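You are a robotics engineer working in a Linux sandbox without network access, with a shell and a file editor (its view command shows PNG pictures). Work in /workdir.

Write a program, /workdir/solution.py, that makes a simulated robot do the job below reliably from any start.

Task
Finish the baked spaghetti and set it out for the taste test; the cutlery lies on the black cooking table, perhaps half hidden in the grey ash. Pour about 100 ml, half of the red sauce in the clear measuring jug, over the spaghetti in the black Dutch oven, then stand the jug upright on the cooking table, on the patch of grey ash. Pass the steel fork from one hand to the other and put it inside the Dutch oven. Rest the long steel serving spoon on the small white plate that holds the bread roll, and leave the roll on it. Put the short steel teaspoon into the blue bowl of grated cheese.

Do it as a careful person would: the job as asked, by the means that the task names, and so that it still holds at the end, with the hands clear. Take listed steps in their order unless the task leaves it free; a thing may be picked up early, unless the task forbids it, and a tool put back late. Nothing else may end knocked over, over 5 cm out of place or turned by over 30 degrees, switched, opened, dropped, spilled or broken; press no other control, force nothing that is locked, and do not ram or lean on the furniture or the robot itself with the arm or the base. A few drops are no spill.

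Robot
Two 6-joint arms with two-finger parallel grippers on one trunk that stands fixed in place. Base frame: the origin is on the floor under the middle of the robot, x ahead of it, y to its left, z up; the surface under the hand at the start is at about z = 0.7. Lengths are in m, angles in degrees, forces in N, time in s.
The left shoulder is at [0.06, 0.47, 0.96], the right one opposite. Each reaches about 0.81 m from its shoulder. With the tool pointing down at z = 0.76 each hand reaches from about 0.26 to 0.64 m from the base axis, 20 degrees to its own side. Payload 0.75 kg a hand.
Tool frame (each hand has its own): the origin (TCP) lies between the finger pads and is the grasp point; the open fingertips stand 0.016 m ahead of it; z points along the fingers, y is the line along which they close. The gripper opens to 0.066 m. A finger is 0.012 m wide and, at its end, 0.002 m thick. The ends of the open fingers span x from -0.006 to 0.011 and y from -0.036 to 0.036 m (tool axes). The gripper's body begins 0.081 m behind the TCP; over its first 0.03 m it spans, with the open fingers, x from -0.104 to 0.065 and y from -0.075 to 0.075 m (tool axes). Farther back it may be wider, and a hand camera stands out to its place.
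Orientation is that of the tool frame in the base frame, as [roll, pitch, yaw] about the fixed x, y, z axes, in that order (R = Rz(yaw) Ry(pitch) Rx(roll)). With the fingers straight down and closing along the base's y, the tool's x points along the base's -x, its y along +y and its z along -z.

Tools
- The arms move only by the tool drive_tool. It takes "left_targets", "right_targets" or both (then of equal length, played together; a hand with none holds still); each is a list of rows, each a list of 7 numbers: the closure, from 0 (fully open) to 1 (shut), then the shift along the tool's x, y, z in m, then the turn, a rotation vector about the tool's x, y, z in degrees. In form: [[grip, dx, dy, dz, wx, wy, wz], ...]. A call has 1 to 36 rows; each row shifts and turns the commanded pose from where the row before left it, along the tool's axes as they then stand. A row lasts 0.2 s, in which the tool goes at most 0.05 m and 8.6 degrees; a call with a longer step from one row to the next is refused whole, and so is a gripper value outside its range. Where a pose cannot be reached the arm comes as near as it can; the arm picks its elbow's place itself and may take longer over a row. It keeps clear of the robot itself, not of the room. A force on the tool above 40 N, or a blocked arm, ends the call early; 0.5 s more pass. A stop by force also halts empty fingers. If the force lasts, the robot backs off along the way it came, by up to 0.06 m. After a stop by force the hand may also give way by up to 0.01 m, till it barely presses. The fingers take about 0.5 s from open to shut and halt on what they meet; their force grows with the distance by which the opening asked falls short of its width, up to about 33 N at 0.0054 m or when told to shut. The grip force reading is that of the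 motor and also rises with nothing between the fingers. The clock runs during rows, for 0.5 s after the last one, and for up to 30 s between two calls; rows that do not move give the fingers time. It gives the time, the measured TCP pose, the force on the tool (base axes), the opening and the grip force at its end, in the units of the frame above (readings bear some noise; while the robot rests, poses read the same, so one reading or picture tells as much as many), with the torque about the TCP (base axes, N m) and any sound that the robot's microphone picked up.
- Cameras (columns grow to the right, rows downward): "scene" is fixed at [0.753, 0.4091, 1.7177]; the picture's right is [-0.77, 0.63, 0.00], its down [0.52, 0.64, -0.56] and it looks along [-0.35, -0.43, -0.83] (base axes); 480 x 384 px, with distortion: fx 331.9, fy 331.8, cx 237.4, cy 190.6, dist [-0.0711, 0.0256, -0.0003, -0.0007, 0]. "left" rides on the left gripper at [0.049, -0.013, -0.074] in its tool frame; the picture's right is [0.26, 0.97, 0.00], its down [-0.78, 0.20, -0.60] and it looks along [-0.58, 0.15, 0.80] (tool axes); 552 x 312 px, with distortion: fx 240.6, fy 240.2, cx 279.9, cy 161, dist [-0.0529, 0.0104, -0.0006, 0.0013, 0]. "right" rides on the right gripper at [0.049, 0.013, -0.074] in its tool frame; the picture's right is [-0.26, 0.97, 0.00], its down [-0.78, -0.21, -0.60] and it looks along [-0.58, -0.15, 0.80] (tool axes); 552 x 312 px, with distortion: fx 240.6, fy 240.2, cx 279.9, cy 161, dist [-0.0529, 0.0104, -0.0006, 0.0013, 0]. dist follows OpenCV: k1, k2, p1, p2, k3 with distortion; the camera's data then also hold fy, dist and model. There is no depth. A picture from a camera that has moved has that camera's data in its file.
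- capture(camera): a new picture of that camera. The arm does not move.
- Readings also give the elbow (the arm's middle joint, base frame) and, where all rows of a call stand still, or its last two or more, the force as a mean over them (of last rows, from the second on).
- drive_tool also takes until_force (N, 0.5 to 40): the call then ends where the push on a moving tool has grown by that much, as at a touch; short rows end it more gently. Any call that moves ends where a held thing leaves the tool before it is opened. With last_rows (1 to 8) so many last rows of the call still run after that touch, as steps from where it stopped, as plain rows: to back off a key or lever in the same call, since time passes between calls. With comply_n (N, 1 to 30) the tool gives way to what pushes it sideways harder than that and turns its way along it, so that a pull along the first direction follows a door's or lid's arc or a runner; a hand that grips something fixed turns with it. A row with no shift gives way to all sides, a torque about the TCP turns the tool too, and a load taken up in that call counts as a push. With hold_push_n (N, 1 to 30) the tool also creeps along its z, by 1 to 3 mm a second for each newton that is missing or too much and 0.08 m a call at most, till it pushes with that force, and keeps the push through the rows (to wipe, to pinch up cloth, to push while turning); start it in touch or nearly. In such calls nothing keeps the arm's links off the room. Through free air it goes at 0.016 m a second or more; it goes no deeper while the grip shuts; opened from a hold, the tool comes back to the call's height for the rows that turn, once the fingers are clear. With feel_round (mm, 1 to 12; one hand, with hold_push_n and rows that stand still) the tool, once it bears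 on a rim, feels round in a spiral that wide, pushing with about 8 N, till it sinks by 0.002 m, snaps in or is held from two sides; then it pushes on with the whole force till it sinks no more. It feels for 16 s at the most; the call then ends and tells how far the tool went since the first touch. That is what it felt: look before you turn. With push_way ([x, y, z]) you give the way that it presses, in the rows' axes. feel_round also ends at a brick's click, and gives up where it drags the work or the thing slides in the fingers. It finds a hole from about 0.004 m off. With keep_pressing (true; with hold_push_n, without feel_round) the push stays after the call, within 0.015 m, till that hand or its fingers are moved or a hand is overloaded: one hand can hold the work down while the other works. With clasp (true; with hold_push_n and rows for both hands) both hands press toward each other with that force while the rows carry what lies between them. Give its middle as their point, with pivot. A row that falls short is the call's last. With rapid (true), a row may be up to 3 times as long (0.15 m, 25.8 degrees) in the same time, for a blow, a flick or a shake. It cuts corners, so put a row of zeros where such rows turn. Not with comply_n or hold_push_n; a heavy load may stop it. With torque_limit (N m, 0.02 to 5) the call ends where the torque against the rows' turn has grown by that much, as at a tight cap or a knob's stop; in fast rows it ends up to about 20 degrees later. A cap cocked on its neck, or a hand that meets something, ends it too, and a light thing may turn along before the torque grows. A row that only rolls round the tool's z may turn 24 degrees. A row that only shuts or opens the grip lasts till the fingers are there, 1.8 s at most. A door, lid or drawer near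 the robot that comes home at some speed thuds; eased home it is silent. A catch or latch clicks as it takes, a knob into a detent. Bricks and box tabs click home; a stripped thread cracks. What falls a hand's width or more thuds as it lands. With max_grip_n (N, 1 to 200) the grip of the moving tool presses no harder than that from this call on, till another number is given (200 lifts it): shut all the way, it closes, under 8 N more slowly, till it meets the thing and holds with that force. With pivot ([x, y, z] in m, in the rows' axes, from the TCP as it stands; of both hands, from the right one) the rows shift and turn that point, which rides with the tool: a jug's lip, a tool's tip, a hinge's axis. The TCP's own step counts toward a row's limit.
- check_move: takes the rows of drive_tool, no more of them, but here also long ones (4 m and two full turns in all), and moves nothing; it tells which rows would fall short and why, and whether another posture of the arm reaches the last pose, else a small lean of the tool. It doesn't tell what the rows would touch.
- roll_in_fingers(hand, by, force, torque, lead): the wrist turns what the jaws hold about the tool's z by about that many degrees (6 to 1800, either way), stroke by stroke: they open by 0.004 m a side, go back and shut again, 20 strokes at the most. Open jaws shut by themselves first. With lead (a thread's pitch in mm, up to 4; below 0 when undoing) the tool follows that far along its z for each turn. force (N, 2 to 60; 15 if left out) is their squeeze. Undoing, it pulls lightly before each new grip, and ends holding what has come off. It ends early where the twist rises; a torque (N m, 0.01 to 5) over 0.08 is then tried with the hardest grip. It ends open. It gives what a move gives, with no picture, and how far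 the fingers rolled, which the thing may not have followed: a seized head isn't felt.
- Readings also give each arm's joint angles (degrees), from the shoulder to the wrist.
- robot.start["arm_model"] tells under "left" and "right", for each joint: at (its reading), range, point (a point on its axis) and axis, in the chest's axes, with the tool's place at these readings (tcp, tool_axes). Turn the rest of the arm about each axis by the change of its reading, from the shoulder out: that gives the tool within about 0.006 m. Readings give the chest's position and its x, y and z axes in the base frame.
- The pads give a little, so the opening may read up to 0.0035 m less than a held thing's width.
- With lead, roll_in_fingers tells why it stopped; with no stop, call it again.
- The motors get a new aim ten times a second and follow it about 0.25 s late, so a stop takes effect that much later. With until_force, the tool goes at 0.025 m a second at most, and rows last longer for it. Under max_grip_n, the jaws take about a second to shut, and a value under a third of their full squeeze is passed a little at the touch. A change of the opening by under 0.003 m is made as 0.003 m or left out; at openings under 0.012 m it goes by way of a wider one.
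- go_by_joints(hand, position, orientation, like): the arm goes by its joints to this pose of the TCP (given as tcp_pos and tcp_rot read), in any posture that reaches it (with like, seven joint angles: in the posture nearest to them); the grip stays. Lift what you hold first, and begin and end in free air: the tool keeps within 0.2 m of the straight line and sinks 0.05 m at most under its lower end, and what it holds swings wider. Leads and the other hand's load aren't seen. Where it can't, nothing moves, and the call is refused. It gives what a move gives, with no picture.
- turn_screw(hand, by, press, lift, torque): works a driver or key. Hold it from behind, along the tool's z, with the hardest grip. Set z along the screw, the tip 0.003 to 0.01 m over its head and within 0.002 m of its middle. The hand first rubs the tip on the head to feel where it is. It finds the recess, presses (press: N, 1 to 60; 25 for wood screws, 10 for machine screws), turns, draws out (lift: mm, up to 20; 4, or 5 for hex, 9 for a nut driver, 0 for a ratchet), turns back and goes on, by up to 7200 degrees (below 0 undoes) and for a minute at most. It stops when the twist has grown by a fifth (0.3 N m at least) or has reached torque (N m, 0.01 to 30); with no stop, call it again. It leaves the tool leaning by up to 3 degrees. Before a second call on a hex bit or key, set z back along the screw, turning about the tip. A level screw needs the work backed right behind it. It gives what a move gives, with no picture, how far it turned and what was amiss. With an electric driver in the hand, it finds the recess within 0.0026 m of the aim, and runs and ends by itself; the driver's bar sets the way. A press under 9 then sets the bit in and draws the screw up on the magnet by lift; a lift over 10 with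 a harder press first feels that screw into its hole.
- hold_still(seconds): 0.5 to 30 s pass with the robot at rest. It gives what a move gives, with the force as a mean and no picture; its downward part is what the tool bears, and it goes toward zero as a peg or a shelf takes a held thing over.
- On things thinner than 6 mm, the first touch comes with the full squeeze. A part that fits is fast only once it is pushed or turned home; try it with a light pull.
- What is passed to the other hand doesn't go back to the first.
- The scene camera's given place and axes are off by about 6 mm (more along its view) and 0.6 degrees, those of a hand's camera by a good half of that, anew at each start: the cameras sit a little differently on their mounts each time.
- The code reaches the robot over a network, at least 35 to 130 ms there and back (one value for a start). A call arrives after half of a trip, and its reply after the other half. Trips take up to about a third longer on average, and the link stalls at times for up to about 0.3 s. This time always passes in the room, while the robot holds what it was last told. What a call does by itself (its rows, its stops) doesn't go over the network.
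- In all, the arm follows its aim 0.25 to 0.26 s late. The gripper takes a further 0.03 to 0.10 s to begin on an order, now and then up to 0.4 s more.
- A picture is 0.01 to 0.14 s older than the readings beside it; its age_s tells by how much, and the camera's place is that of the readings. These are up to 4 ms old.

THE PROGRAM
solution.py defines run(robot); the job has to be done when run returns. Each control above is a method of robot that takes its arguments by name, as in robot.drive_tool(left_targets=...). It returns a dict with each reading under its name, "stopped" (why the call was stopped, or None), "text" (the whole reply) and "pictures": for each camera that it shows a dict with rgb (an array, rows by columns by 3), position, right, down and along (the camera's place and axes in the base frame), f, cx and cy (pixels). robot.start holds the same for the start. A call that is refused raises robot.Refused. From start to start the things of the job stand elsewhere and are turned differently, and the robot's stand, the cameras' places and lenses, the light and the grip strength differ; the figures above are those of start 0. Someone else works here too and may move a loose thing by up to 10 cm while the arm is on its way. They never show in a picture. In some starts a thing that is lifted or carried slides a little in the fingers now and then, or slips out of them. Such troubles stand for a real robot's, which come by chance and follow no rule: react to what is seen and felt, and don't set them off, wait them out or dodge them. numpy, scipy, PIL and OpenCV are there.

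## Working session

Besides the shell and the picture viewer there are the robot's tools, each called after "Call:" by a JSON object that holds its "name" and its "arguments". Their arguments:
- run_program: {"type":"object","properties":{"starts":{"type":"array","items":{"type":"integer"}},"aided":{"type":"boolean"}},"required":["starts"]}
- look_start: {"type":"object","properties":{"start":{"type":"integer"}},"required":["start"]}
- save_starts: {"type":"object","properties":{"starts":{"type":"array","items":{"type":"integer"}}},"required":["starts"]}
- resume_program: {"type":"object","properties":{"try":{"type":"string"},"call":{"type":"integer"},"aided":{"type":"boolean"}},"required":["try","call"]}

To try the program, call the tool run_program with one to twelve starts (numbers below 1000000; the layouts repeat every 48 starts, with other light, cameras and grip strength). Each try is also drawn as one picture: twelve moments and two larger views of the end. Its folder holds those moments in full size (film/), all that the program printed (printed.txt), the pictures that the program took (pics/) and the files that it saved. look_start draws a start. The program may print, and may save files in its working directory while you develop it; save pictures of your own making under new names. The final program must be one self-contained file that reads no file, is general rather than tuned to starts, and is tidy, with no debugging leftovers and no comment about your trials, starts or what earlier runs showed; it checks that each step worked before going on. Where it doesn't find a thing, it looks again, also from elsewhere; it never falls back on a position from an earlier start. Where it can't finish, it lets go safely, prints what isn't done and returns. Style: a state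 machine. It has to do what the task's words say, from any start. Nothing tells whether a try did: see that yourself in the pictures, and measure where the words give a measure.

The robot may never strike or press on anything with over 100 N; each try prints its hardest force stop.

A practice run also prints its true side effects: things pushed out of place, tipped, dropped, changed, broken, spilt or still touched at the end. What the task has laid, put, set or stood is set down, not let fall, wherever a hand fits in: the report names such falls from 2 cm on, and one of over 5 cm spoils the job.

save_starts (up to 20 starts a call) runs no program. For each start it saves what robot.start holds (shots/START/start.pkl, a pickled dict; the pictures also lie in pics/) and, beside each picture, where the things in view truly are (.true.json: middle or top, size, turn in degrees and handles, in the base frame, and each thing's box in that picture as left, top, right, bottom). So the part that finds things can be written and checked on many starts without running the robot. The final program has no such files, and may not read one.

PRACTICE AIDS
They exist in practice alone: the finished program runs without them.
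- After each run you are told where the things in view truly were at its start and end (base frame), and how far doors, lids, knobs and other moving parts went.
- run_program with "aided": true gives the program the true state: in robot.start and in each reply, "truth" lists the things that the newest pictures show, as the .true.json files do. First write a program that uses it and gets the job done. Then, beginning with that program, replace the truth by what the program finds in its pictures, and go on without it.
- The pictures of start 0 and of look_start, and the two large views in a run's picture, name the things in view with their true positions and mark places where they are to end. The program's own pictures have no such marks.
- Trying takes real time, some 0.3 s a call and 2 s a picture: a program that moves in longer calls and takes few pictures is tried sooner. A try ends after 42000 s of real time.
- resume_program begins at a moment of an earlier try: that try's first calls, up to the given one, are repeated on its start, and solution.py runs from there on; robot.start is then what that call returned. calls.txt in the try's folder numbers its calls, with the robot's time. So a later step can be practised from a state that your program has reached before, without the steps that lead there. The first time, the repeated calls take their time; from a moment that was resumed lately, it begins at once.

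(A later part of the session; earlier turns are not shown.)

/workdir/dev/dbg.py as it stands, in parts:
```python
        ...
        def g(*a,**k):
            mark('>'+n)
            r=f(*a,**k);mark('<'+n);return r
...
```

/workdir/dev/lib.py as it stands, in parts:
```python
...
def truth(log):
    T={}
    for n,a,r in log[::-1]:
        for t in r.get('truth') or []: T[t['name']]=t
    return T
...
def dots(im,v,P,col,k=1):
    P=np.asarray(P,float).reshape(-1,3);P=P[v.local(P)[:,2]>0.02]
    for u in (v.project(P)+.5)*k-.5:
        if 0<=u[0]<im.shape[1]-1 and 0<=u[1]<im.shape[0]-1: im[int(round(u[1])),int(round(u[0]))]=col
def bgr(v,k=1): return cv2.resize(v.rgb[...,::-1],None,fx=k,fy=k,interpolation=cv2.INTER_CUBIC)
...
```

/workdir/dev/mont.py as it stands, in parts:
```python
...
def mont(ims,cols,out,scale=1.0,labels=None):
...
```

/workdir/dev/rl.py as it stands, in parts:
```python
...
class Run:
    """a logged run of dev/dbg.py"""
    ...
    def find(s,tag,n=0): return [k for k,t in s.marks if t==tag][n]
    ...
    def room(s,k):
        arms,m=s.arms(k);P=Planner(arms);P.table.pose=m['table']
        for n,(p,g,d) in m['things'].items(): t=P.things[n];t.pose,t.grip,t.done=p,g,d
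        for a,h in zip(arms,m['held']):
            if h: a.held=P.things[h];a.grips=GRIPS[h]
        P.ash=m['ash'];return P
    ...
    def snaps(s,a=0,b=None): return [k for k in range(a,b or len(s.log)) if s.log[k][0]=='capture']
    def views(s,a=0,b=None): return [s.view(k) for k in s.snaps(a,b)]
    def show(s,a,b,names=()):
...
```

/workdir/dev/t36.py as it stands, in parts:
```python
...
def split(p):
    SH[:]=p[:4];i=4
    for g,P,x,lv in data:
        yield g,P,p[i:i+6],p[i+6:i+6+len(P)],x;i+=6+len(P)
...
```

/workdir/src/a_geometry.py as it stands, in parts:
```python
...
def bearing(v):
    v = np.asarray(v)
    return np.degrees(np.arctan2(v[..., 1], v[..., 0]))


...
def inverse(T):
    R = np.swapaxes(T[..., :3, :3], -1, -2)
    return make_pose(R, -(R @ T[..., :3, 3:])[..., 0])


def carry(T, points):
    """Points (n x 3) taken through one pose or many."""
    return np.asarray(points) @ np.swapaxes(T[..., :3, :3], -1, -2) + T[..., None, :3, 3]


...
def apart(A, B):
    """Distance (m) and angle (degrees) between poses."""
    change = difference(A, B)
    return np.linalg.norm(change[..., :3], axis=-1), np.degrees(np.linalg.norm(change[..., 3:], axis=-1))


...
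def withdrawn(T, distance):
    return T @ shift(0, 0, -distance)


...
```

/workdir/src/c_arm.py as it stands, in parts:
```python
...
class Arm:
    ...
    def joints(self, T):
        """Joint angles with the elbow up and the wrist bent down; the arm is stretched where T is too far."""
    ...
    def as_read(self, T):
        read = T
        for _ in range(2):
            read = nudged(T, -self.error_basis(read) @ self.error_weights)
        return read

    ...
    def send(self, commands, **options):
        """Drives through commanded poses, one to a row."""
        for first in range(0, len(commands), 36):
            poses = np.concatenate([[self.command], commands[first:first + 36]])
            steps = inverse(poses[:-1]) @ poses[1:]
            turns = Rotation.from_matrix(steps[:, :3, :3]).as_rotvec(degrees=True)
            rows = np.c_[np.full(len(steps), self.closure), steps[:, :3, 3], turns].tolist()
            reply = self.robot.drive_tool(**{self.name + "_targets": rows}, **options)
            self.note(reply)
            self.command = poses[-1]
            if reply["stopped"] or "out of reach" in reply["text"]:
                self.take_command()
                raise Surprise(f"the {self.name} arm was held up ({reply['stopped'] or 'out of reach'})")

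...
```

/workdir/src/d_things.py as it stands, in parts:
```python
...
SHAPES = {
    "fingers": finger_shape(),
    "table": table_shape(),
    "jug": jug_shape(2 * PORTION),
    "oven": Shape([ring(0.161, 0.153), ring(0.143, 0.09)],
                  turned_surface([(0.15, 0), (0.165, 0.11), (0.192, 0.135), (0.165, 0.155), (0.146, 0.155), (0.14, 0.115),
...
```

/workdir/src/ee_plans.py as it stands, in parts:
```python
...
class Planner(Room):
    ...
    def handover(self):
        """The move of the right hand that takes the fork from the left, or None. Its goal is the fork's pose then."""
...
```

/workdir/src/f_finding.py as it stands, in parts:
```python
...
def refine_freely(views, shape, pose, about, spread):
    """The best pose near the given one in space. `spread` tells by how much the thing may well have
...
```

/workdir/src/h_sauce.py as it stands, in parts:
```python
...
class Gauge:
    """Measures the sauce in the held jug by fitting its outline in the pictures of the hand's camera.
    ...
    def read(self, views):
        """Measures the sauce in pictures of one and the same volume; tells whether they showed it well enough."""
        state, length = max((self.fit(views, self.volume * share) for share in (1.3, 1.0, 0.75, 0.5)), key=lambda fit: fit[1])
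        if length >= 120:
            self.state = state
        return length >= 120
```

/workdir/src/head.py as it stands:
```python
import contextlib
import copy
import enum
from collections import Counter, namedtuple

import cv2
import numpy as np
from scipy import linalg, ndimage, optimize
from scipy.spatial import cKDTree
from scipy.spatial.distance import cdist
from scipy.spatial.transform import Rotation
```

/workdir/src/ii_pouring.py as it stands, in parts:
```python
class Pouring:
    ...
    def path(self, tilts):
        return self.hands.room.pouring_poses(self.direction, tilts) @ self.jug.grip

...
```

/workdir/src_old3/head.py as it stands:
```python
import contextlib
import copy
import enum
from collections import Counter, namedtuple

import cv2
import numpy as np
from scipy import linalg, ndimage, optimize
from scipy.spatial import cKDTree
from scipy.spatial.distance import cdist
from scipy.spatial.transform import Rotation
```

Call:
{"name": "run_program", "arguments": {"starts": [0,3,23,18,36,12], "aided": true}}

```text
start 0: the program ran to its end; ended at 622 s after 265 calls; force stops 0; side effects: none; picture: runs/019_start0/film.png
truly, at the start (base frame, m): measuring jug middle [0.263, -0.01, 0.772], turned -81.0 degrees; dutch oven middle [0.361, -0.349, 0.777], turned -74.0 degrees; cooking table coal spot top [0.4, 0.18, 0.7], turned -90.0 degrees; fork middle [0.284, 0.351, 0.711], turned -3.0 degrees; serving spoon middle [0.362, 0.163, 0.711], turned 14.0 degrees; bread plate middle [0.48, 0.0, 0.71], turned -90.0 degrees; teaspoon middle [0.28, 0.265, 0.707], turned 0.0 degrees; parmesan bowl middle [0.511, 0.356, 0.728], turned -50.0 degrees; cheesy meatball middle [0.332, -0.217, 0.799]; plain meatball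 middle [0.3, -0.227, 0.791]; cheesy meatball middle [0.276, -0.257, 0.801]; baked spaghetti serving middle [0.336, -0.24, 0.769]; baked spaghetti serving middle [0.394, -0.243, 0.767]; cheesy meatball middle [0.25, -0.279, 0.792]; baked spaghetti serving middle [0.288, -0.26, 0.768]; wire bail middle [0.453, -0.326, 0.835], turned to -0.0 degrees (shut 0.0, open 90.0)
truly, at the end (base frame, m): measuring jug middle [0.462, 0.163, 0.772], turned 53.0 degrees; dutch oven middle [0.361, -0.349, 0.777], turned -74.0 degrees; fork middle [0.352, -0.347, 0.795], turned 180.0 degrees; serving spoon middle [0.425, -0.036, 0.723], turned -30.0 degrees; bread plate middle [0.48, 0.0, 0.71], turned -90.0 degrees; teaspoon middle [0.527, 0.333, 0.749], turned 120.0 degrees; parmesan bowl middle [0.511, 0.356, 0.728], turned -50.0 degrees; cheesy meatball middle [0.324, -0.46, 0.787]; cheesy meatball middle [0.241, -0.396, 0.786]; plain meatball middle [0.391, -0.468, 0.787]; baked spaghetti serving middle [0.325, -0.449, 0.766]; wire bail middle [0.453, -0.326, 0.835], turned to -0.0 degrees (shut 0.0, open 90.0); baked spaghetti serving middle [0.329, -0.381, 0.77]; baked spaghetti serving middle [0.259, -0.382, 0.768]; baked spaghetti serving middle [0.392, -0.385, 0.767]; cheesy meatball middle [0.25, -0.279, 0.792]
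truly, parts that move: wire bail turns from 0 (shut) to 90 (open) degrees: -0 at the start, -0 to -0 on the way, -0 at the end
The job is done.
su taju po stju stju stju tafo pafo lafo lasp late re left 110 keep 111 real 16917

start 3: the program ran to its end; ended at 1096 s after 458 calls; force stops 0; side effects: spilled 11 ml or g; something was spilt; picture: runs/019_start3/film.png
truly, at the start (base frame, m): measuring jug middle [0.315, -0.03, 0.772], turned 180.0 degrees; dutch oven middle [0.452, -0.331, 0.777], turned 165.0 degrees; cooking table coal spot top [0.45, 0.18, 0.7], turned -90.0 degrees; fork middle [0.425, 0.31, 0.711], turned 85.0 degrees; serving spoon middle [0.41, 0.11, 0.711], turned 0.0 degrees; bread plate middle [0.53, 0.0, 0.71], turned -90.0 degrees; teaspoon middle [0.303, 0.242, 0.707], turned 30.0 degrees; parmesan bowl middle [0.531, 0.299, 0.728], turned -92.0 degrees; cheesy meatball middle [0.376, -0.242, 0.787]; cheesy meatball middle [0.473, -0.204, 0.786]; baked spaghetti serving middle [0.385, -0.249, 0.766]; plain meatball middle [0.334, -0.296, 0.787]; baked spaghetti serving middle [0.476, -0.227, 0.768]; baked spaghetti serving middle [0.441, -0.288, 0.77]; baked spaghetti serving middle [0.344, -0.328, 0.765]; bread roll middle [0.53, 0.0, 0.73]
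truly, at the end (base frame, m): measuring jug middle [0.449, 0.218, 0.772], turned 90.0 degrees; dutch oven middle [0.452, -0.331, 0.777], turned 165.0 degrees; cooking table coal spot top [0.45, 0.18, 0.7], turned -90.0 degrees; fork middle [0.448, -0.331, 0.797], turned 179.0 degrees; serving spoon middle [0.475, -0.034, 0.723], turned -29.0 degrees; bread plate middle [0.53, 0.0, 0.71], turned -90.0 degrees; teaspoon middle [0.539, 0.271, 0.749], turned 108.0 degrees; parmesan bowl middle [0.531, 0.299, 0.728], turned -92.0 degrees; wire bail middle [0.425, -0.422, 0.835], turned to -0.0 degrees (shut 0.0, open 90.0); cheesy meatball middle [0.368, -0.426, 0.79]; baked spaghetti serving middle [0.37, -0.405, 0.763]; plain meatball middle [0.334, -0.296, 0.787]; baked spaghetti serving middle [0.426, -0.437, 0.768]; baked spaghetti serving middle [0.344, -0.328, 0.765]; baked spaghetti serving middle [0.405, -0.339, 0.767]; baked spaghetti serving middle [0.463, -0.374, 0.77]
truly, parts that move: wire bail turns from 0 (shut) to 90 (open) degrees: -0 at the start, -0 to -0 on the way, -0 at the end
POUR: the right arm was held up (stopped in row 10 (right hand): the held thing left the tool; the commanded pose is now the measured one)
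RECOVER: the jug has slipped out of the right hand
STAND_JUG: the left arm was held up (stopped in row 7 (left hand): the held thing left the tool; the commanded pose is now the measured one)
RECOVER: the fork has slipped out of the left hand
PASS_FORK: the left arm was held up (stopped in row 12 (left hand): the held thing left the tool; the commanded pose is now the measured one)
RECOVER: the fork has slipped out of the left hand
The job is done.
su taju po re re su taju taju po stju stju re re su stju stju tafo pafo re re su tafo pafo lafo lasp late re left 90 keep 92 real 17603

start 23: the program ran to its end; ended at 536 s after 247 calls; force stops 0; side effects: none; picture: runs/019_start23/film.png
truly, at the start (base frame, m): measuring jug middle [0.365, -0.08, 0.772], turned 180.0 degrees; dutch oven middle [0.517, -0.354, 0.777], turned 94.0 degrees; cooking table coal spot top [0.5, 0.13, 0.7], turned -90.0 degrees; fork middle [0.369, 0.249, 0.711], turned -122.0 degrees; serving spoon middle [0.46, 0.06, 0.711], turned 0.0 degrees; bread plate middle [0.58, -0.05, 0.71], turned -90.0 degrees; teaspoon middle [0.419, 0.12, 0.707], turned 3.0 degrees; parmesan bowl middle [0.617, 0.226, 0.728], turned 8.0 degrees; wire bail middle [0.422, -0.358, 0.835], turned to -0.0 degrees (shut 0.0, open 90.0); cheesy meatball middle [0.399, -0.306, 0.79]; plain meatball middle [0.512, -0.231, 0.787]; baked spaghetti serving middle [0.42, -0.301, 0.763]; baked spaghetti serving middle [0.484, -0.251, 0.765]; baked spaghetti serving middle [0.408, -0.364, 0.768]; baked spaghetti serving middle [0.494, -0.312, 0.767]; cheesy meatball middle [0.576, -0.253, 0.787]
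truly, at the end (base frame, m): measuring jug middle [0.483, 0.22, 0.772], turned 85.0 degrees; dutch oven middle [0.517, -0.354, 0.777], turned 94.0 degrees; cooking table coal spot top [0.5, 0.13, 0.7], turned -90.0 degrees; fork middle [0.507, -0.364, 0.798], turned 179.0 degrees; serving spoon middle [0.516, -0.053, 0.723], turned -60.0 degrees; bread plate middle [0.58, -0.05, 0.71], turned -90.0 degrees; teaspoon middle [0.599, 0.247, 0.749], turned -44.0 degrees; parmesan bowl middle [0.617, 0.226, 0.728], turned 8.0 degrees; wire bail middle [0.422, -0.358, 0.835], turned to -0.0 degrees (shut 0.0, open 90.0); baked spaghetti serving middle [0.424, -0.416, 0.769]; cheesy meatball middle [0.399, -0.306, 0.79]; baked spaghetti serving middle [0.408, -0.364, 0.768]; baked spaghetti serving middle [0.463, -0.451, 0.767]; cheesy meatball middle [0.519, -0.489, 0.799]; baked spaghetti serving middle [0.48, -0.379, 0.77]; baked spaghetti serving middle [0.42, -0.301, 0.763]
truly, parts that move: wire bail turns from 0 (shut) to 90 (open) degrees: -0 at the start, -0 to -0 on the way, -0 at the end
The job is done.
su taju po stju stju tafo pafo lafo lasp late re left 113 keep 108 real 25766

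start 18: the program ran to its end; ended at 692 s after 253 calls; force stops 0; side effects: fork is still touched; picture: runs/019_start18/film.png
truly, at the start (base frame, m): measuring jug middle [0.315, -0.03, 0.772], turned 180.0 degrees; dutch oven middle [0.429, -0.272, 0.777], turned 1.0 degrees; cooking table coal spot top [0.45, 0.18, 0.7], turned -90.0 degrees; fork middle [0.376, 0.368, 0.711], turned -18.0 degrees; serving spoon middle [0.41, 0.11, 0.711], turned 0.0 degrees; bread plate middle [0.53, 0.0, 0.71], turned -90.0 degrees; teaspoon middle [0.34, 0.238, 0.707], turned 60.0 degrees; parmesan bowl middle [0.472, 0.215, 0.728], turned -81.0 degrees; wire bail middle [0.429, -0.177, 0.835], turned to -0.0 degrees (shut 0.0, open 90.0); baked spaghetti serving middle [0.372, -0.176, 0.769]; cheesy meatball middle [0.294, -0.268, 0.799]; baked spaghetti serving middle [0.334, -0.214, 0.767]; baked spaghetti serving middle [0.424, -0.163, 0.768]; cheesy meatball middle [0.483, -0.157, 0.79]; baked spaghetti serving middle [0.406, -0.234, 0.77]; baked spaghetti serving middle [0.317, -0.269, 0.769]
truly, at the end (base frame, m): measuring jug middle [0.402, 0.14, 0.772], turned -1.0 degrees; dutch oven middle [0.429, -0.272, 0.777], turned 1.0 degrees; cooking table coal spot top [0.45, 0.18, 0.7], turned -90.0 degrees; fork middle [0.379, 0.043, 0.984], turned -31.0 degrees; serving spoon middle [0.496, 0.323, 0.711], turned 30.0 degrees; bread plate middle [0.53, 0.0, 0.71], turned -90.0 degrees; teaspoon middle [0.34, 0.238, 0.707], turned 60.0 degrees; parmesan bowl middle [0.472, 0.215, 0.728], turned -81.0 degrees; wire bail middle [0.429, -0.177, 0.835], turned to -0.0 degrees (shut 0.0, open 90.0); bread roll middle [0.53, 0.0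, 0.73]; cheesy meatball middle [0.483, -0.157, 0.79]; baked spaghetti serving middle [0.424, -0.163, 0.768]; baked spaghetti serving middle [0.372, -0.176, 0.769]; baked spaghetti serving middle [0.486, -0.178, 0.763]; baked spaghetti serving middle [0.334, -0.214, 0.767]; baked spaghetti serving middle [0.406, -0.234, 0.77]
truly, parts that move: wire bail turns from 0 (shut) to 90 (open) degrees: -0 at the start, -0 to -0 on the way, -0 at the end
PASS_FORK: the right arm was held up (out of reach)
PASS_FORK: the right arm was held up (out of reach)
RECOVER: the right arm has no free way
RECOVER: the right arm has no free way
RECOVER: the right arm has no free way
RECOVER: the right arm has no free way
RECOVER: the right arm has no free way
RECOVER: the right arm has no free way
RECOVER: the right arm has no free way
RECOVER: the right arm has no free way
GIVE_UP: the left arm has no free way
Not done: placing the fork, placing the serving spoon, placing the teaspoon
su taju po stju stju stju tafo pafo re su pafo re re re re re re re re giup left 111 keep 108 real 36067

start 36: the program ran to its end; ended at 672 s after 302 calls; force stops 0; side effects: none; picture: runs/019_start36/film.png
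truly, at the start (base frame, m): measuring jug middle [0.388, 0.022, 0.772], turned 12.0 degrees; dutch oven middle [0.468, -0.267, 0.777], turned 177.0 degrees; cooking table coal spot top [0.5, 0.23, 0.7], turned -90.0 degrees; fork middle [0.388, 0.376, 0.711], turned -177.0 degrees; serving spoon middle [0.444, 0.224, 0.711], turned -179.0 degrees; bread plate middle [0.58, 0.05, 0.71], turned -90.0 degrees; teaspoon middle [0.449, 0.325, 0.707], turned -4.0 degrees; parmesan bowl middle [0.613, 0.357, 0.728], turned -173.0 degrees; cheesy meatball middle [0.374, -0.197, 0.787]; cheesy meatball middle [0.461, -0.138, 0.786]; baked spaghetti serving middle [0.384, -0.202, 0.766]; plain meatball middle [0.345, -0.258, 0.787]; baked spaghetti serving middle [0.469, -0.16, 0.768]; baked spaghetti serving middle [0.448, -0.227, 0.77]; baked spaghetti serving middle [0.362, -0.288, 0.765]; baked spaghetti serving middle [0.424, -0.285, 0.767]
truly, at the end (base frame, m): measuring jug middle [0.542, 0.201, 0.772], turned -151.0 degrees; dutch oven middle [0.468, -0.267, 0.777], turned 177.0 degrees; cooking table coal spot top [0.5, 0.23, 0.7], turned -90.0 degrees; fork middle [0.455, -0.257, 0.797], turned 179.0 degrees; serving spoon middle [0.542, -0.008, 0.723], turned 120.0 degrees; bread plate middle [0.58, 0.05, 0.71], turned -90.0 degrees; teaspoon middle [0.626, 0.335, 0.748], turned 118.0 degrees; parmesan bowl middle [0.613, 0.357, 0.728], turned -173.0 degrees; wire bail middle [0.461, -0.362, 0.835], turned to -0.0 degrees (shut 0.0, open 90.0); cheesy meatball middle [0.406, -0.378, 0.79]; baked spaghetti serving middle [0.404, -0.357, 0.763]; plain meatball middle [0.345, -0.257, 0.786]; baked spaghetti serving middle [0.362, -0.287, 0.765]; baked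 spaghetti serving middle [0.466, -0.377, 0.768]; baked spaghetti serving middle [0.424, -0.285, 0.767]; baked spaghetti serving middle [0.518, -0.367, 0.769]
truly, parts that move: wire bail turns from 0 (shut) to 90 (open) degrees: -0 at the start, -0 to -0 on the way, -0 at the end
The job is done.
su taju taju po stju stju stju tafo pafo lafo lasp late re left 114 keep 110 real 10052

start 12: the program ran to its end; ended at 796 s after 348 calls; force stops 0; side effects: none; picture: runs/019_start12/film.png
truly, at the start (base frame, m): measuring jug middle [0.365, -0.03, 0.772], turned 180.0 degrees; dutch oven middle [0.497, -0.31, 0.777], turned -95.0 degrees; cooking table coal spot top [0.5, 0.18, 0.7], turned -90.0 degrees; fork middle [0.504, 0.309, 0.711], turned 82.0 degrees; serving spoon middle [0.46, 0.11, 0.711], turned 0.0 degrees; bread plate middle [0.58, 0.0, 0.71], turned -90.0 degrees; teaspoon middle [0.406, 0.219, 0.707], turned -50.0 degrees; parmesan bowl middle [0.599, 0.261, 0.728], turned 2.0 degrees; cheesy meatball middle [0.418, -0.204, 0.792]; cheesy meatball middle [0.451, -0.193, 0.801]; plain meatball middle [0.484, -0.174, 0.791]; cheesy meatball middle [0.368, -0.311, 0.786]; baked spaghetti serving middle [0.415, -0.238, 0.765]; cheesy meatball middle [0.517, -0.177, 0.799]; baked spaghetti serving middle [0.461, -0.201, 0.768]; baked spaghetti serving middle [0.39, -0.304, 0.768]
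truly, at the end (base frame, m): measuring jug middle [0.495, 0.207, 0.772], turned -31.0 degrees; dutch oven middle [0.497, -0.31, 0.777], turned -95.0 degrees; fork middle [0.47, -0.31, 0.8], turned 180.0 degrees; serving spoon middle [0.515, 0.004, 0.721], turned -39.0 degrees; bread plate middle [0.58, 0.0, 0.71], turned -90.0 degrees; teaspoon middle [0.595, 0.235, 0.748], turned 89.0 degrees; parmesan bowl middle [0.599, 0.261, 0.728], turned 2.0 degrees; cheesy meatball middle [0.422, -0.4, 0.787]; cheesy meatball middle [0.368, -0.311, 0.786]; baked spaghetti serving middle [0.428, -0.39, 0.766]; plain meatball middle [0.482, -0.432, 0.787]; baked spaghetti serving middle [0.39, -0.304, 0.768]; baked spaghetti serving middle [0.457, -0.328, 0.77]; baked spaghetti serving middle [0.512, -0.417, 0.765]; baked spaghetti serving middle [0.513, -0.355, 0.767]; cheesy meatball middle [0.418, -0.204, 0.792]
truly, parts that move: wire bail turns from 0 (shut) to 90 (open) degrees: -0 at the start, -0 to -0 on the way, -0 at the end
LAY_SPOON: the serving spoon is not where it was
The job is done.
su taju po stju stju stju stju tafo pafo lafo lasp re su lasp late re left 107 keep 106 real 9848
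```

```bash
cd /workdir; export OMP_NUM_THREADS=1 OPENBLAS_NUM_THREADS=1; python3 - <<'E'
import sys; sys.path.insert(0,'dev')
from rl import *
R=Run('019_start3')
a=R.find('>grasp');R.show(a-3,a+14,('measuring jug',))
for k,(n,arg,r) in enumerate(R.log):
    if n!='mark' and r.get('stopped'): print('---',k);R.show(k-5,k+2,('measuring jug','fork'));print(r['text'][:900])
E
```

```text
48 driv r 5 [252 -24 810] [1 5 5] 0.0661  
49 cap r 1 measuri[315 -30 772]t0y180.0
50 driv r 3 [250 -21 808] [ -6 -16   1] 0.0661  
51 >grasp
52 driv r 2 [250 -21 808] [ -5 -12   2] 0.0479  
53 hold r 0 [250 -20 808] [ -3 -10   3] 0.0479  
54 <grasp
55 driv r 7 [248 -23 830] [ -1   0 -13] 0.0479  
56 <take
57 <take_jug
58 >pour
59 driv r 36 [246 -24 965] [2 4 1] 0.0 stopped in row 10 (right hand): the held thing left the tool; the commanded pose is now the measured one 
60 go_b r 0 [246 -25 965] [ -5 -12  -6] 0.0  
61 >recover
62 >recover
63 driv r 10 [ 247  -24 1041] [ -8 -20  -8] 0.0  
64 driv r 19 [ 280 -470 1125] [ -8   1 -10] 0.0  
--- 59
54 <grasp
55 driv r 7 [248 -23 830] [ -1   0 -13] 0.0479  
56 <take
57 <take_jug
58 >pour
59 driv r 36 [246 -24 965] [2 4 1] 0.0 stopped in row 10 (right hand): the held thing left the tool; the commanded pose is now the measured one 
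60 go_b r 0 [246 -25 965] [ -5 -12  -6] 0.0  
clock: 112.6
left_tcp_pos: [0.2705, 0.4708, 1.131]
left_tcp_rot: [179.9, 1.0, -178.4]
left_force: [0.0, -0.8, -0.8]
left_ft_torque: [0.04, 0.11, 0.03]
left_gripper_width: 0.0661
left_grip_force: 0.0
left_joint angles: [-0.1, -27.0, 0.0, 102.2, -0.1, 103.8, 1.3]
left_elbow: [-0.0229, 0.47, 1.2539]
right_tcp_pos: [0.2465, -0.0245, 0.9647]
right_tcp_rot: [-178.5, -0.5, -94.1]
right_force: [1.7, 3.7, 1.4]
right_ft_torque: [-0.38, 0.14, -0.02]
right_gripper_width: 0.0
right_grip_force: 20.7
right_joint angles: [67.9, 26.1, 0.0, 71.4, -1.6, 82.5, -17.8]
right_elbow: [0.1299, -0.298, 1.2029]
right joints allow a turn about the tool's z of: [190.0, -150.0]
chest position: [-0.0001, 0.0, 0.9601]
chest axes: [[1.0, 0.0, 0.0], [0.0, 1.0, 0.0], [0.0, 0.0, 1.0]]
heard: thud
stopped in row 10 (right hand): the held thing left the tool; the commanded pose is now the measured one
--- 252
247 cap l 0 measuri[338 -44 772]t0y158.0 fork[425 310 711]t0y85.0
248 >grasp
249 driv l 2 [426 315 718] [-3  1 -1] 0.0061  
250 hold r 0 [ 280 -468 1126] [-1  0  0] 0.0646  
251 <grasp
252 driv l 7 [424 314 746] [-2  2  0] 0.0 stopped in row 7 (left hand): the held thing left the tool; the commanded pose is now the measured one 
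253 go_b l 0 [425 314 746] [-10   5   2] 0.0  
clock: 474.1
left_tcp_pos: [0.4242, 0.3145, 0.7459]
left_tcp_rot: [-179.0, -0.5, 86.9]
left_force: [-1.9, 1.5, -0.3]
left_ft_torque: [-0.11, -0.18, 0.05]
left_gripper_width: 0.0
left_grip_force: 20.2
left_joint angles: [23.2, 32.8, 0.0, 108.5, -0.2, 39.8, -69.8]
left_elbow: [0.255, 0.3858, 1.18]
right_tcp_pos: [0.2798, -0.4675, 1.1262]
right_tcp_rot: [-179.4, 1.9, 176.9]
right_force: [-2.6, -0.9, -4.0]
right_ft_torque: [-0.06, -0.33, -0.02]
right_gripper_width: 0.0646
right_grip_force: 0.1
right_joint angles: [1.3, -26.1, 0.0, 102.6, -0.7, 101.7, 4.2]
right_elbow: [-0.018, -0.472, 1.256]
left joints allow a turn about the tool's z of: [100.0, -240.0]
chest position: [-0.0001, 0.0, 0.9601]
chest axes: [[1.0, 0.0, 0.0], [0.0, 1.0, 0.0], [0.0, 0.0, 1.0]]
stopped in row 7 (left hand): the held thing left the tool; the commanded pose is now the measured one
--- 402
397 <grasp
398 driv l 7 [370 350 746] [ 12  -4 -11] 0.0061  
399 <take
400 <take_fork
401 >pass_fork
402 driv l 36 [368 350 918] [ 3 -1  2] 0.0 stopped in row 12 (left hand): the held thing left the tool; the commanded pose is now the measured one 
403 go_b l 0 [368 350 918] [ 0 -1 -3] 0.0  
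clock: 742.8
left_tcp_pos: [0.3684, 0.3497, 0.9179]
left_tcp_rot: [-179.9, 1.3, 17.6]
left_force: [2.6, -1.3, 1.5]
left_ft_torque: [0.12, 0.32, 0.01]
left_gripper_width: 0.0
left_grip_force: 20.2
left_joint angles: [20.9, 1.9, 0.0, 116.0, 0.8, 63.1, -142.0]
left_elbow: [0.125, 0.445, 1.2579]
right_tcp_pos: [0.2761, -0.4709, 1.1251]
right_tcp_rot: [-178.6, 1.3, 176.7]
right_force: [-1.3, -0.6, -1.0]
right_ft_torque: [0.06, -0.15, 0.05]
right_gripper_width: 0.0646
right_grip_force: 0.0
right_joint angles: [1.2, -26.4, 0.0, 102.9, -1.5, 102.3, 4.1]
right_elbow: [-0.0201, -0.472, 1.2548]
left joints allow a turn about the tool's z of: [30.0, -310.0]
chest position: [-0.0001, 0.0, 0.9601]
chest axes: [[1.0, 0.0, 0.0], [0.0, 1.0, 0.0], [0.0, 0.0, 1.0]]
stopped in row 12 (left hand): the held thing left the tool; the commanded pose is now the measured one
```

View /workdir/runs/019_start3/film.png

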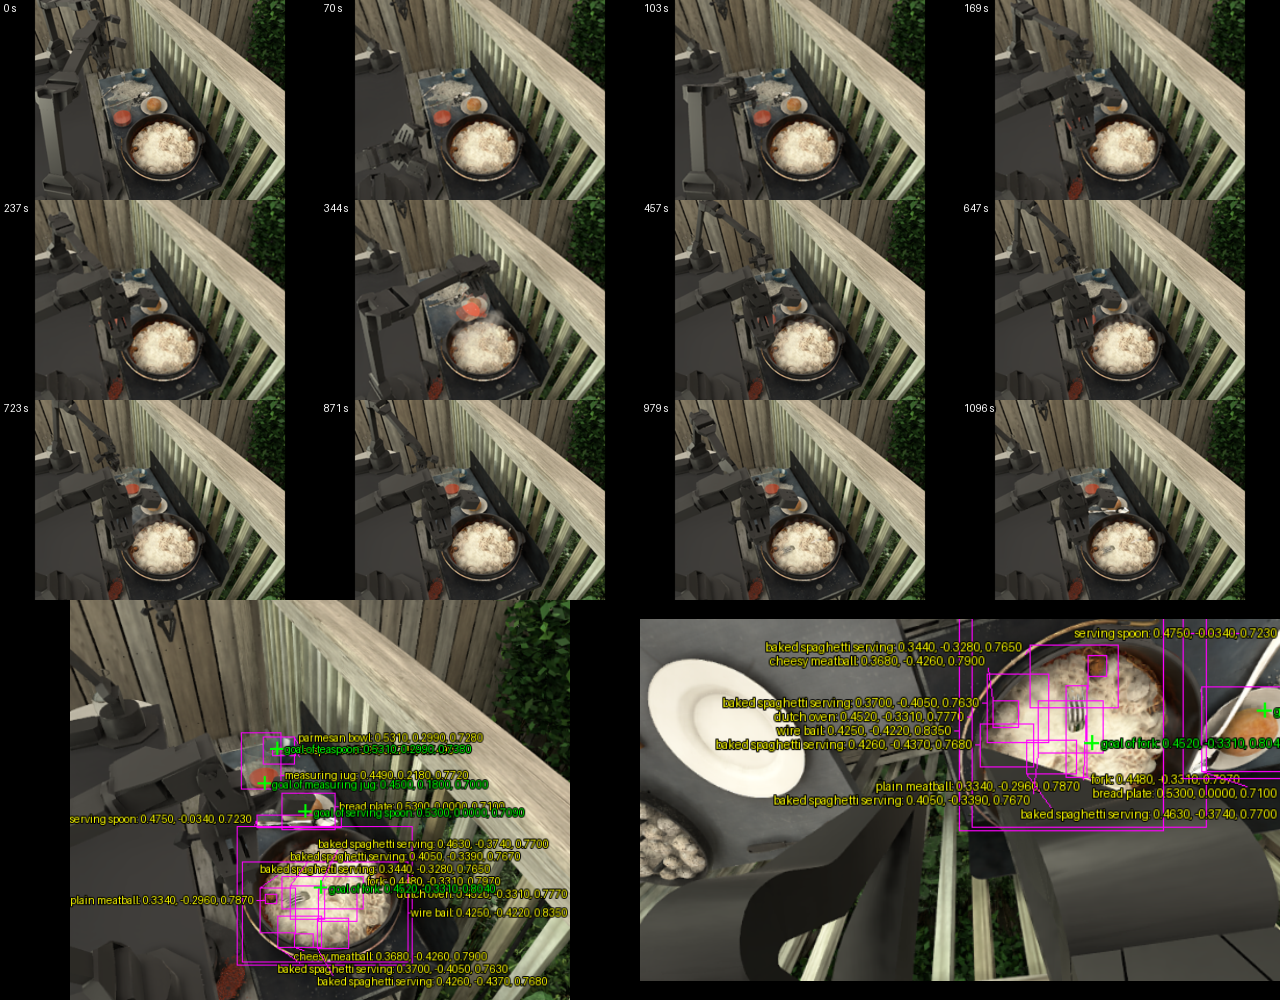

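```bash
cd /workdir && ls -ld --time-style=full-iso runs/01[3-9]* | awk '{print $6,substr($7,1,8),$9}'; ls -l --time-style=full-iso src_old3/head.py dev/exp9.py dev/exp10.py dev/dbg.py solution.py dev/v.png | awk '{print $6,substr($7,1,8),$9}'; for r in 019_start0 019_start18 019_start12; do ls -l --time-style=full-iso runs/$r/pics | awk 'NR==2||NR%40==0{print $6,substr($7,1,8),$9}'; ls -l --time-style=full-iso runs/$r/log.pkl runs/$r/solution.py| awk '{print $6,substr($7,1,8),$9}'; done; nproc; uptime
```

```text
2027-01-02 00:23:40 runs/013_start0
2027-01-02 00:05:15 runs/013_start12
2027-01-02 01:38:25 runs/014_start0
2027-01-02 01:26:05 runs/014_start12
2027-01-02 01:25:19 runs/014_start23
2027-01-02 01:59:44 runs/015_start12
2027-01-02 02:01:12 runs/015_start15
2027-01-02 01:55:22 runs/015_start28
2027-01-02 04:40:20 runs/016_start0
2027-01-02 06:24:56 runs/016_start23
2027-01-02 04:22:48 runs/016_start3
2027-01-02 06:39:47 runs/017_start0
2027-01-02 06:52:58 runs/018_start0
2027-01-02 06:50:31 runs/018_start3
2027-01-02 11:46:57 runs/019_start0
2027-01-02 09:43:36 runs/019_start12
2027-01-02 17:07:30 runs/019_start18
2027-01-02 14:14:20 runs/019_start23
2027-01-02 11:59:31 runs/019_start3
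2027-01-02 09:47:13 runs/019_start36
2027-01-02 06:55:58 dev/dbg.py
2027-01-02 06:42:42 dev/exp10.py
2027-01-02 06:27:57 dev/exp9.py
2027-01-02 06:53:55 dev/v.png
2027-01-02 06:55:58 solution.py
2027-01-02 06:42:10 src_old3/head.py
1970-01-01 00:00:00 000_left.json
1970-01-01 00:00:00 057_right.json
1970-01-01 00:00:00 155_left.json
1970-01-01 00:00:00 241_scene.json
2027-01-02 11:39:40 runs/019_start0/log.pkl
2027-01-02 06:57:41 runs/019_start0/solution.py
1970-01-01 00:00:00 000_left.json
1970-01-01 00:00:00 062_right.json
1970-01-01 00:00:00 163_scene.json
1970-01-01 00:00:00 250_right.json
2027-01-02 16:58:50 runs/019_start18/log.pkl
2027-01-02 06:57:41 runs/019_start18/solution.py
1970-01-01 00:00:00 000_left.json
1970-01-01 00:00:00 056_scene.json
1970-01-01 00:00:00 153_left.json
1970-01-01 00:00:00 244_right.json
1970-01-01 00:00:00 312_right.json
1970-01-01 00:00:00 385_left.json
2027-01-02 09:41:51 runs/019_start12/log.pkl
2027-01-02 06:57:41 runs/019_start12/solution.py
2
 21:20:32 up 1 day,  1:01,  0 users,  load average: 0.06, 0.02, 0.00
```

```bash
cd /workdir
cat > dev/tm.py <<'E'
from rl import *
for run in sys.argv[1:]:
    R=Run(run);st=None;T={};last=0;order=[]
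    names=[s.value for s in State]
    for n,a,r in R.log[1:]:
        if n=='mark':
            if r['tag'][0]=='>' and r['tag'][1:] in names: st=f"{len(order)}{r['tag'][1:]}";order.append(st);T[st]=[0,0,0,0]
            continue
        if 'clock' not in r or st is None: continue
        d=r['clock']-last;last=r['clock']
        rows=len(a.get('left_targets') or a.get('right_targets') or [])
        mv=min(d,rows*.2+.65 if n=='drive_tool' else a.get('seconds',0)+.1 if n=='hold_still' else .15 if n=='capture' else 1)
        T[st][0]+=mv;T[st][1]+=d-mv;T[st][2]+=n=='drive_tool';T[st][3]+=n=='capture'
    print(run,' '.join(f'{s.lstrip("0123456789")}:{m:.0f}+{c:.0f}({d},{p})' for s,(m,c,d,p) in T.items()),round(last))
E
export OMP_NUM_THREADS=1 OPENBLAS_NUM_THREADS=1; python3 dev/tm.py 019_start0 019_start23 019_start36 019_start12; python3 - <<'E'
import sys; sys.path.insert(0,'dev')
from rl import *
R=Run('019_start18');a=R.find('>pass_fork');R.show(a,a+22,('fork',))
for k in range(a,len(R.log)):
    n,arg,r=R.log[k]
    if n=='drive_tool' and 'out of reach' in r['text']: print(k,r['right_joint angles'],r['text'].split('chest axes')[1][60:600])
R=Run('019_start12')
for k in R.snaps():
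    t=R.log[k][2].get('truth') or []
    for x in t:
        if x['name']=='serving spoon' and x['centre'][2]<.715:
            s=tuple(x['centre'][:2])
            if s!=globals().get('o'): print(k,[m for j,m in R.marks if j<k][-2:],s,x['yaw']);o=s
E
```

```text
019_start0 survey:74+24(18,0) take_jug:22+3(11,0) pour:123+20(21,0) stand_jug:30+3(7,0) stand_jug:35+21(17,0) stand_jug:42+9(17,0) take_fork:18+3(9,0) pass_fork:33+6(12,0) lay_fork:30+3(11,0) lay_spoon:53+7(21,0) lay_teaspoon:51+9(19,0) review:4+1(1,0) 622
019_start23 survey:67+18(16,0) take_jug:19+4(11,0) pour:92+14(16,0) stand_jug:22+2(7,0) stand_jug:41+5(18,0) take_fork:26+2(16,0) pass_fork:35+5(14,0) lay_fork:24+1(9,0) lay_spoon:74+5(29,0) lay_teaspoon:69+6(24,0) review:4+0(1,0) 536
019_start36 survey:102+30(22,0) take_jug:56+13(24,0) take_jug:34+4(20,0) pour:96+16(17,0) stand_jug:25+3(7,0) stand_jug:36+14(16,0) stand_jug:34+5(15,0) take_fork:16+2(8,0) pass_fork:33+6(14,0) lay_fork:21+2(7,0) lay_spoon:54+5(22,0) lay_teaspoon:49+7(20,0) review:9+1(2,0) 672
019_start12 survey:82+22(20,0) take_jug:24+7(11,0) pour:117+15(21,0) stand_jug:21+2(6,0) stand_jug:38+13(20,0) stand_jug:34+12(15,0) stand_jug:48+7(19,0) take_fork:23+2(12,0) pass_fork:40+6(14,0) lay_fork:24+1(10,0) lay_spoon:15+1(7,0) recover:7+1(2,0) survey:80+20(19,0) lay_spoon:48+9(21,0) lay_teaspoon:60+6(22,0) review:7+1(1,0) 796
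237 >pass_fork
238 driv l 36 [388  58 973] [-13   6   4] 0.0061  
239 driv l 2 [389  45 977] [-13   8   5] 0.0061  
240 cap l 0 fork[383  38 980]t95y-20.0
241 driv r 2 [ 271 -472 1128] [ 0 -1 -1] 0.0437  
242 driv r 36 [306 -19 994] [3 1 5] 0.0437  
243 driv r 2 [306 -16 982] [2 1 5] 0.0437  
244 driv r 3 [306 -17 976] [0 2 6] 0.0437  
245 driv r 3 [306 -18 977] [ 4  9 -1] 0.0437  
246 cap r 1 fork[383  37 979]t95y-20.0
247 driv r 13 [297  39 976] [ -5 -13   3] 0.0437  
248 go_b r 0 [296  39 976] [-1 -1  1] 0.0437  
249 >recover
250 driv r 36 [ 300 -317 1099] [ 0  1 -9] 0.0437  
251 driv r 7 [ 279 -477 1119] [ 0  2 -9] 0.0437  
252 driv l 30 [ 273  470 1127] [10 -3  9] 0.0061  
253 <recover
254 >survey
255 driv r 2 [ 278 -479 1122] [ 2 -2 -5] 0.0657  
256 driv l 19 [444 382 931] [-18   3  -2] 0.0061  
257 cap l 1 fork[438 384 922]t26y-62.0
258 driv l 26 [509 346 947] [-19   1  -2] 0.0061  
247 [63.8, 21.6, 0.0, 117.5, 174.9, 45.1, 88.7] 
316 [63.6, 21.0, 0.0, 115.3, 175.0, 40.5, 88.8] 
8 ['>survey'] (0.46, 0.11) 0.0
330 ['>take', '>glance'] (0.436, 0.126) 2.0
```

```bash
cd /workdir && export OMP_NUM_THREADS=1 OPENBLAS_NUM_THREADS=1; python3 - <<'E'
import sys; sys.path.insert(0,'dev')
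from rl import *
ims=[]
for run in ('019_start18','019_start0','019_start23','019_start36','019_start12','019_start3'):
    R=Run(run);a=R.find('>pass_fork',-1 if run[-1]=='3' else 0);P=R.room(a);mv=P.handover();g=mv.goal@mv.grip
    print(run,round(mv.cost,1),mv.goal[:3,3]*1e3,bearing(mv.goal[:3,0]).round(),'giver',P.left.joints(mv.goal@P.left.held.grip),'taker',P.right.joints(P.right.as_read(withdrawn(g,.075))),P.right.joints(P.right.as_read(g)))
    V=[v for v in R.views(a,a+40) if v.name=='right'][:4]
    for v in V[:1]+V[3:4]*(run[-2:]!='18'):
        im=bgr(v);t=v.truth['fork'];dots(im,v,carry(mv.goal,SHAPES['fork'].outline),(0,255,0));ims.append(im)
    print('    true fork - goal',(np.array(V[0].truth['fork']['centre'])-carry(mv.goal,[[0,0,.011]])[0])*1e3,[v.located for v in V])
mont(ims,3,'dev/v.png')
E
```

```text
019_start18 4.4 [380.  30. 980.] -20.0 giver [ -30.9   39.1   91.2 -100.9   85.    41.2] taker [ 51.   15.7 124.3 141.9  50.2 109.5] [ 55.7  25.7 108.2 144.8  43.4 110.4]
    true fork - goal [-0.7 -3.3 -0. ] [True, True, True, False]
019_start0 4.3 [320.  30. 940.] 20.0 giver [ -40.9   30.1  123.1 -131.3   76.6   71.7] taker [ 34.7  31.6 104.8  95.   79.3 129.6] [ 44.5  34.9 100.  101.9  72.3 130.4]
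    true fork - goal [ 4.7 -2.3 -0. ] [False, False, False, False]
019_start23 3.7 [380.  30. 940.] -160.0 giver [-65.9  30.2 121.7 146.9  70.2 -78. ] taker [ 29.7  43.6  81.2  96.2  72.8 -39.1] [ 37.6  48.8  72.1  99.4  65.7 -35.8]
    true fork - goal [ 5.7 -4.3 -2. ] [True, True, True, True]
019_start36 3.9 [380.  30. 940.] -160.0 giver [ -35.9   34.2  113.1 -125.4   74.9   65.3] taker [ 29.4  44.9  78.4  95.5  73.5 -36.3] [ 37.2  50.3  69.   98.4  66.5 -32.8]
    true fork - goal [ 6.7 -2.3 -3. ] [True, True, True, True]
019_start12 4.0 [380.  30. 940.] 180.0 giver [ -42.8   30.5  122.1 -149.1   70.9 -105.3] taker [ 33.2  30.2 107.5 123.3  59.3 -56. ] [ 40.3  38.   93.5 126.5  51.8 -52.6]
    true fork - goal [2. 3. 1.] [True, True, True, True]
019_start3 4.3 [320.  30. 940.] 0.0 giver [ -39.9   31.3  120.5 -128.3   77.    68.1] taker [ 44.2  22.6 123.8 118.7  66.4 122.4] [ 53.   29.3 112.  125.2  59.3 124. ]
    true fork - goal [-6. -2.  5.] [False, False, False, False]
```

View /workdir/dev/v.png

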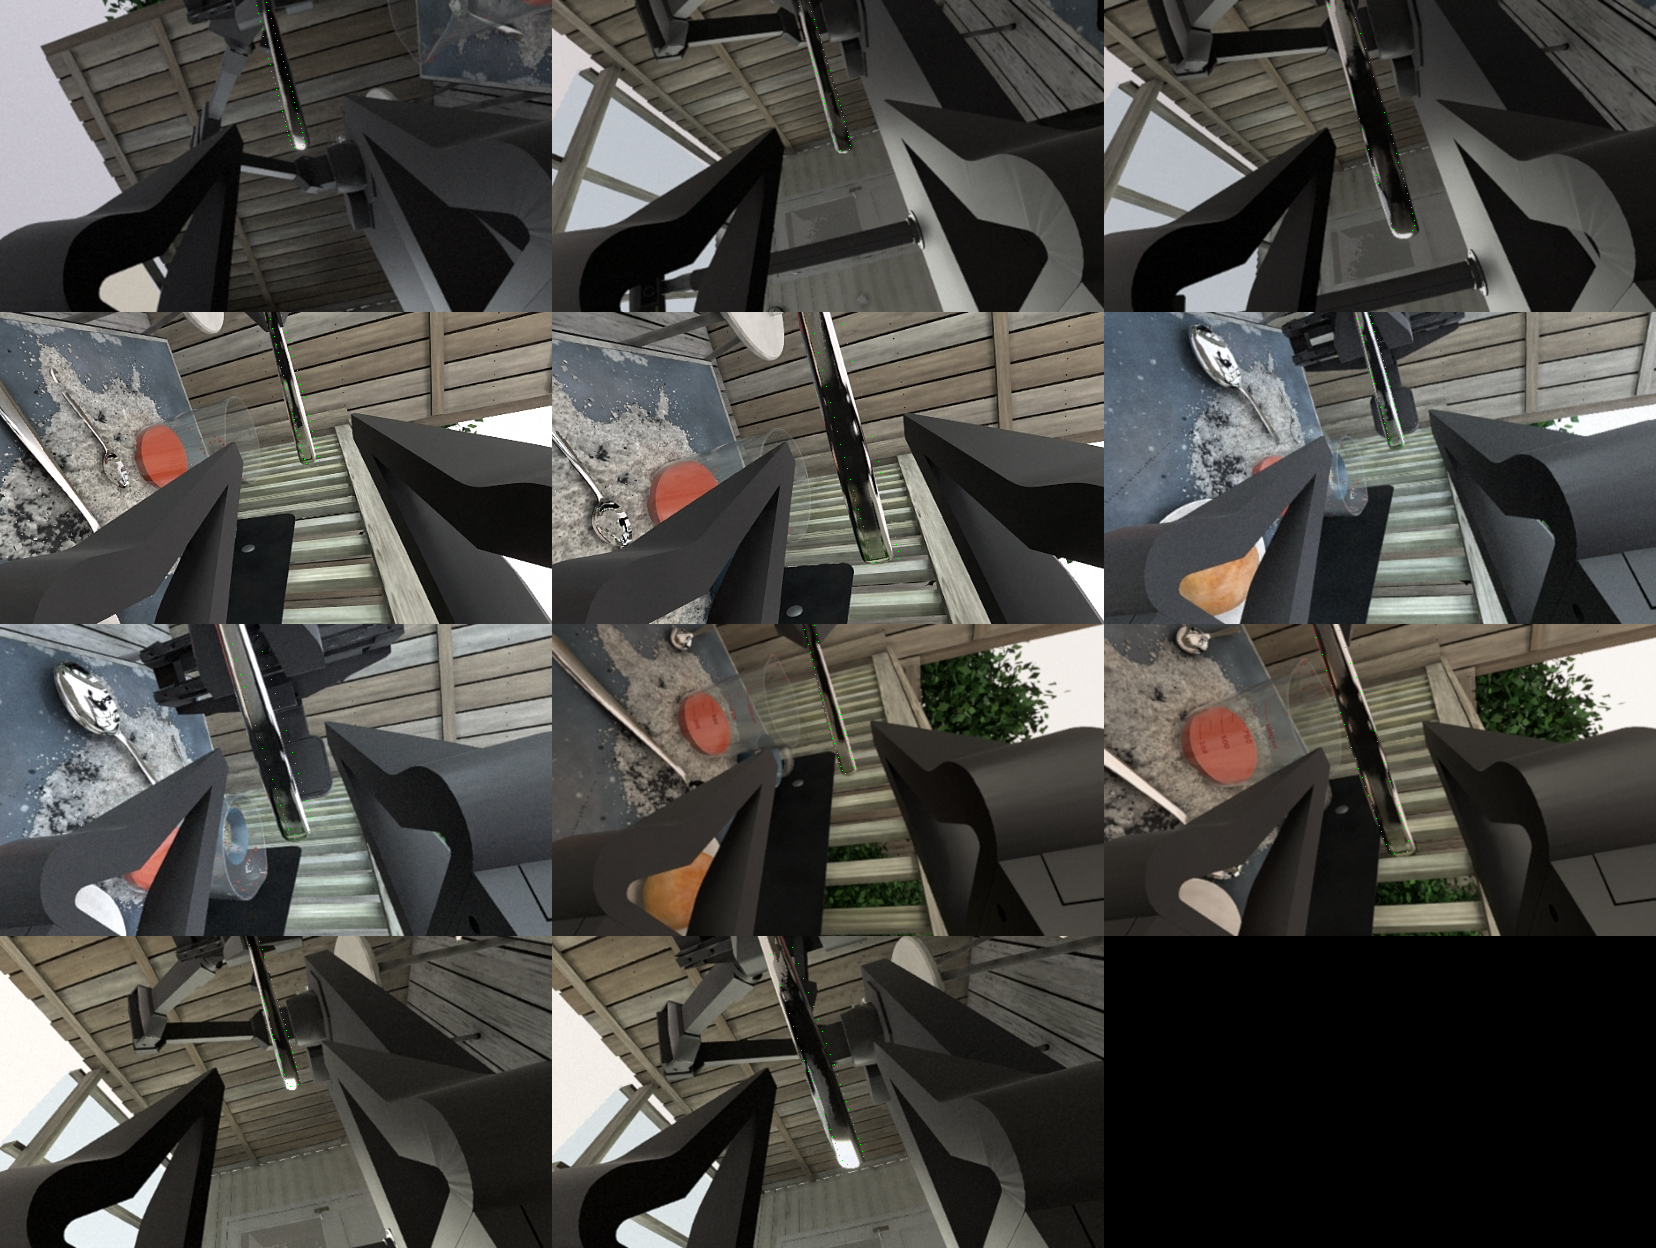

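```bash
cd /workdir && export OMP_NUM_THREADS=1 OPENBLAS_NUM_THREADS=1; python3 - <<'E'
import sys; sys.path.insert(0,'dev')
from rl import *
for run in ('019_start18','019_start0','019_start23','019_start36','019_start12','019_start3'):
    R=Run(run);a=R.find('>pass_fork',-1 if run[-1]=='3' else 0);P=R.room(a);mv=P.handover()
    V=R.views(a,a+40);G=V[0].true_tool;E=G@inverse(P.left.held.grip);V=[v for v in V if v.name=='right'][:1 if run[-2:]=='18' else 3];o=[]
    for sp in ((0.007,0.006,0.006,2,6,2),(0.005,0.004,0.004,0,2,1)):
      for n in (1,2,3)[:len(V)]:
        F=refine_freely(V[:n],SHAPES['fork'],E,G,sp);o.append(str(np.r_[(inverse(E@mv.grip)@F@mv.grip)[:3,3]*1e3,apart(E,F)[1]].round().astype(int)))
    print(run[4:],*o)
for run in ('019_start18','019_start0','019_start23','019_start36','019_start12','019_start3'):
    R=Run(run);a=R.find('>pour',-1);P=R.room(a);g=Gauge(P.things['jug'].grip,200);V=[v for v in R.views(a,R.find('>stand_jug')) if v.name=='right'];o=[]
    for i in range(0,len(V),2):
        if i:
            h=copy.copy(g);t=time.time();h.read(V[i:i+1]);o.append('(%.0f %.1fs)'%(h.volume,time.time()-t))
        g.read(V[i:i+2]);o.append('%.0f'%g.volume)
    print(run[4:],*o)
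E
```

```text
start18 [-12  -1  21  16] [-1 -1  2  1]
start0 [-10  -3   9   6] [-10  -3   7   5] [-4 -4  3  4] [-5 -3  6  2] [-9 -3  8  2] [-1 -3  0  1]
start23 [-12   0  17   9] [-8  1  9  4] [-10   1  11   5] [-8  0 12  2] [-4  1 10  2] [-4  1  6  2]
start36 [-14  -1  10   8] [-14  -1   9   8] [-14  -1   9   9] [-8  2  5  2] [-9  0  6  2] [-10  -1   7   3]
start12 [-15  -2  11   6] [-14  -2  12   6] [-11  -2  12   3] [-10  -2  10   2] [-10  -2  10   2] [-10  -2   9   2]
start3 [-10  -2   9   4] [-10  -3  12   3] [-8 -3  7  3] [-3 -3  5  1] [-4 -3  5  1] [-3 -2  3  1]
start18 211 (158 0.5s) 158 (134 0.4s) 134 (116 0.3s) 116 (110 0.3s) 111
start0 215 (182 0.5s) 181 (128 0.5s) 127 (122 0.4s) 121 (110 0.4s) 110
start23 211 (169 0.6s) 173 (125 0.7s) 126 (113 0.6s) 113
start36 214 (178 0.4s) 178 (130 0.5s) 129 (114 0.3s) 114
start12 208 (169 0.5s) 170 (125 0.5s) 123 (113 0.4s) 113 (108 0.5s) 107
start3 189 (145 0.5s) 144 (120 0.5s) 124 (89 0.4s) 90
```

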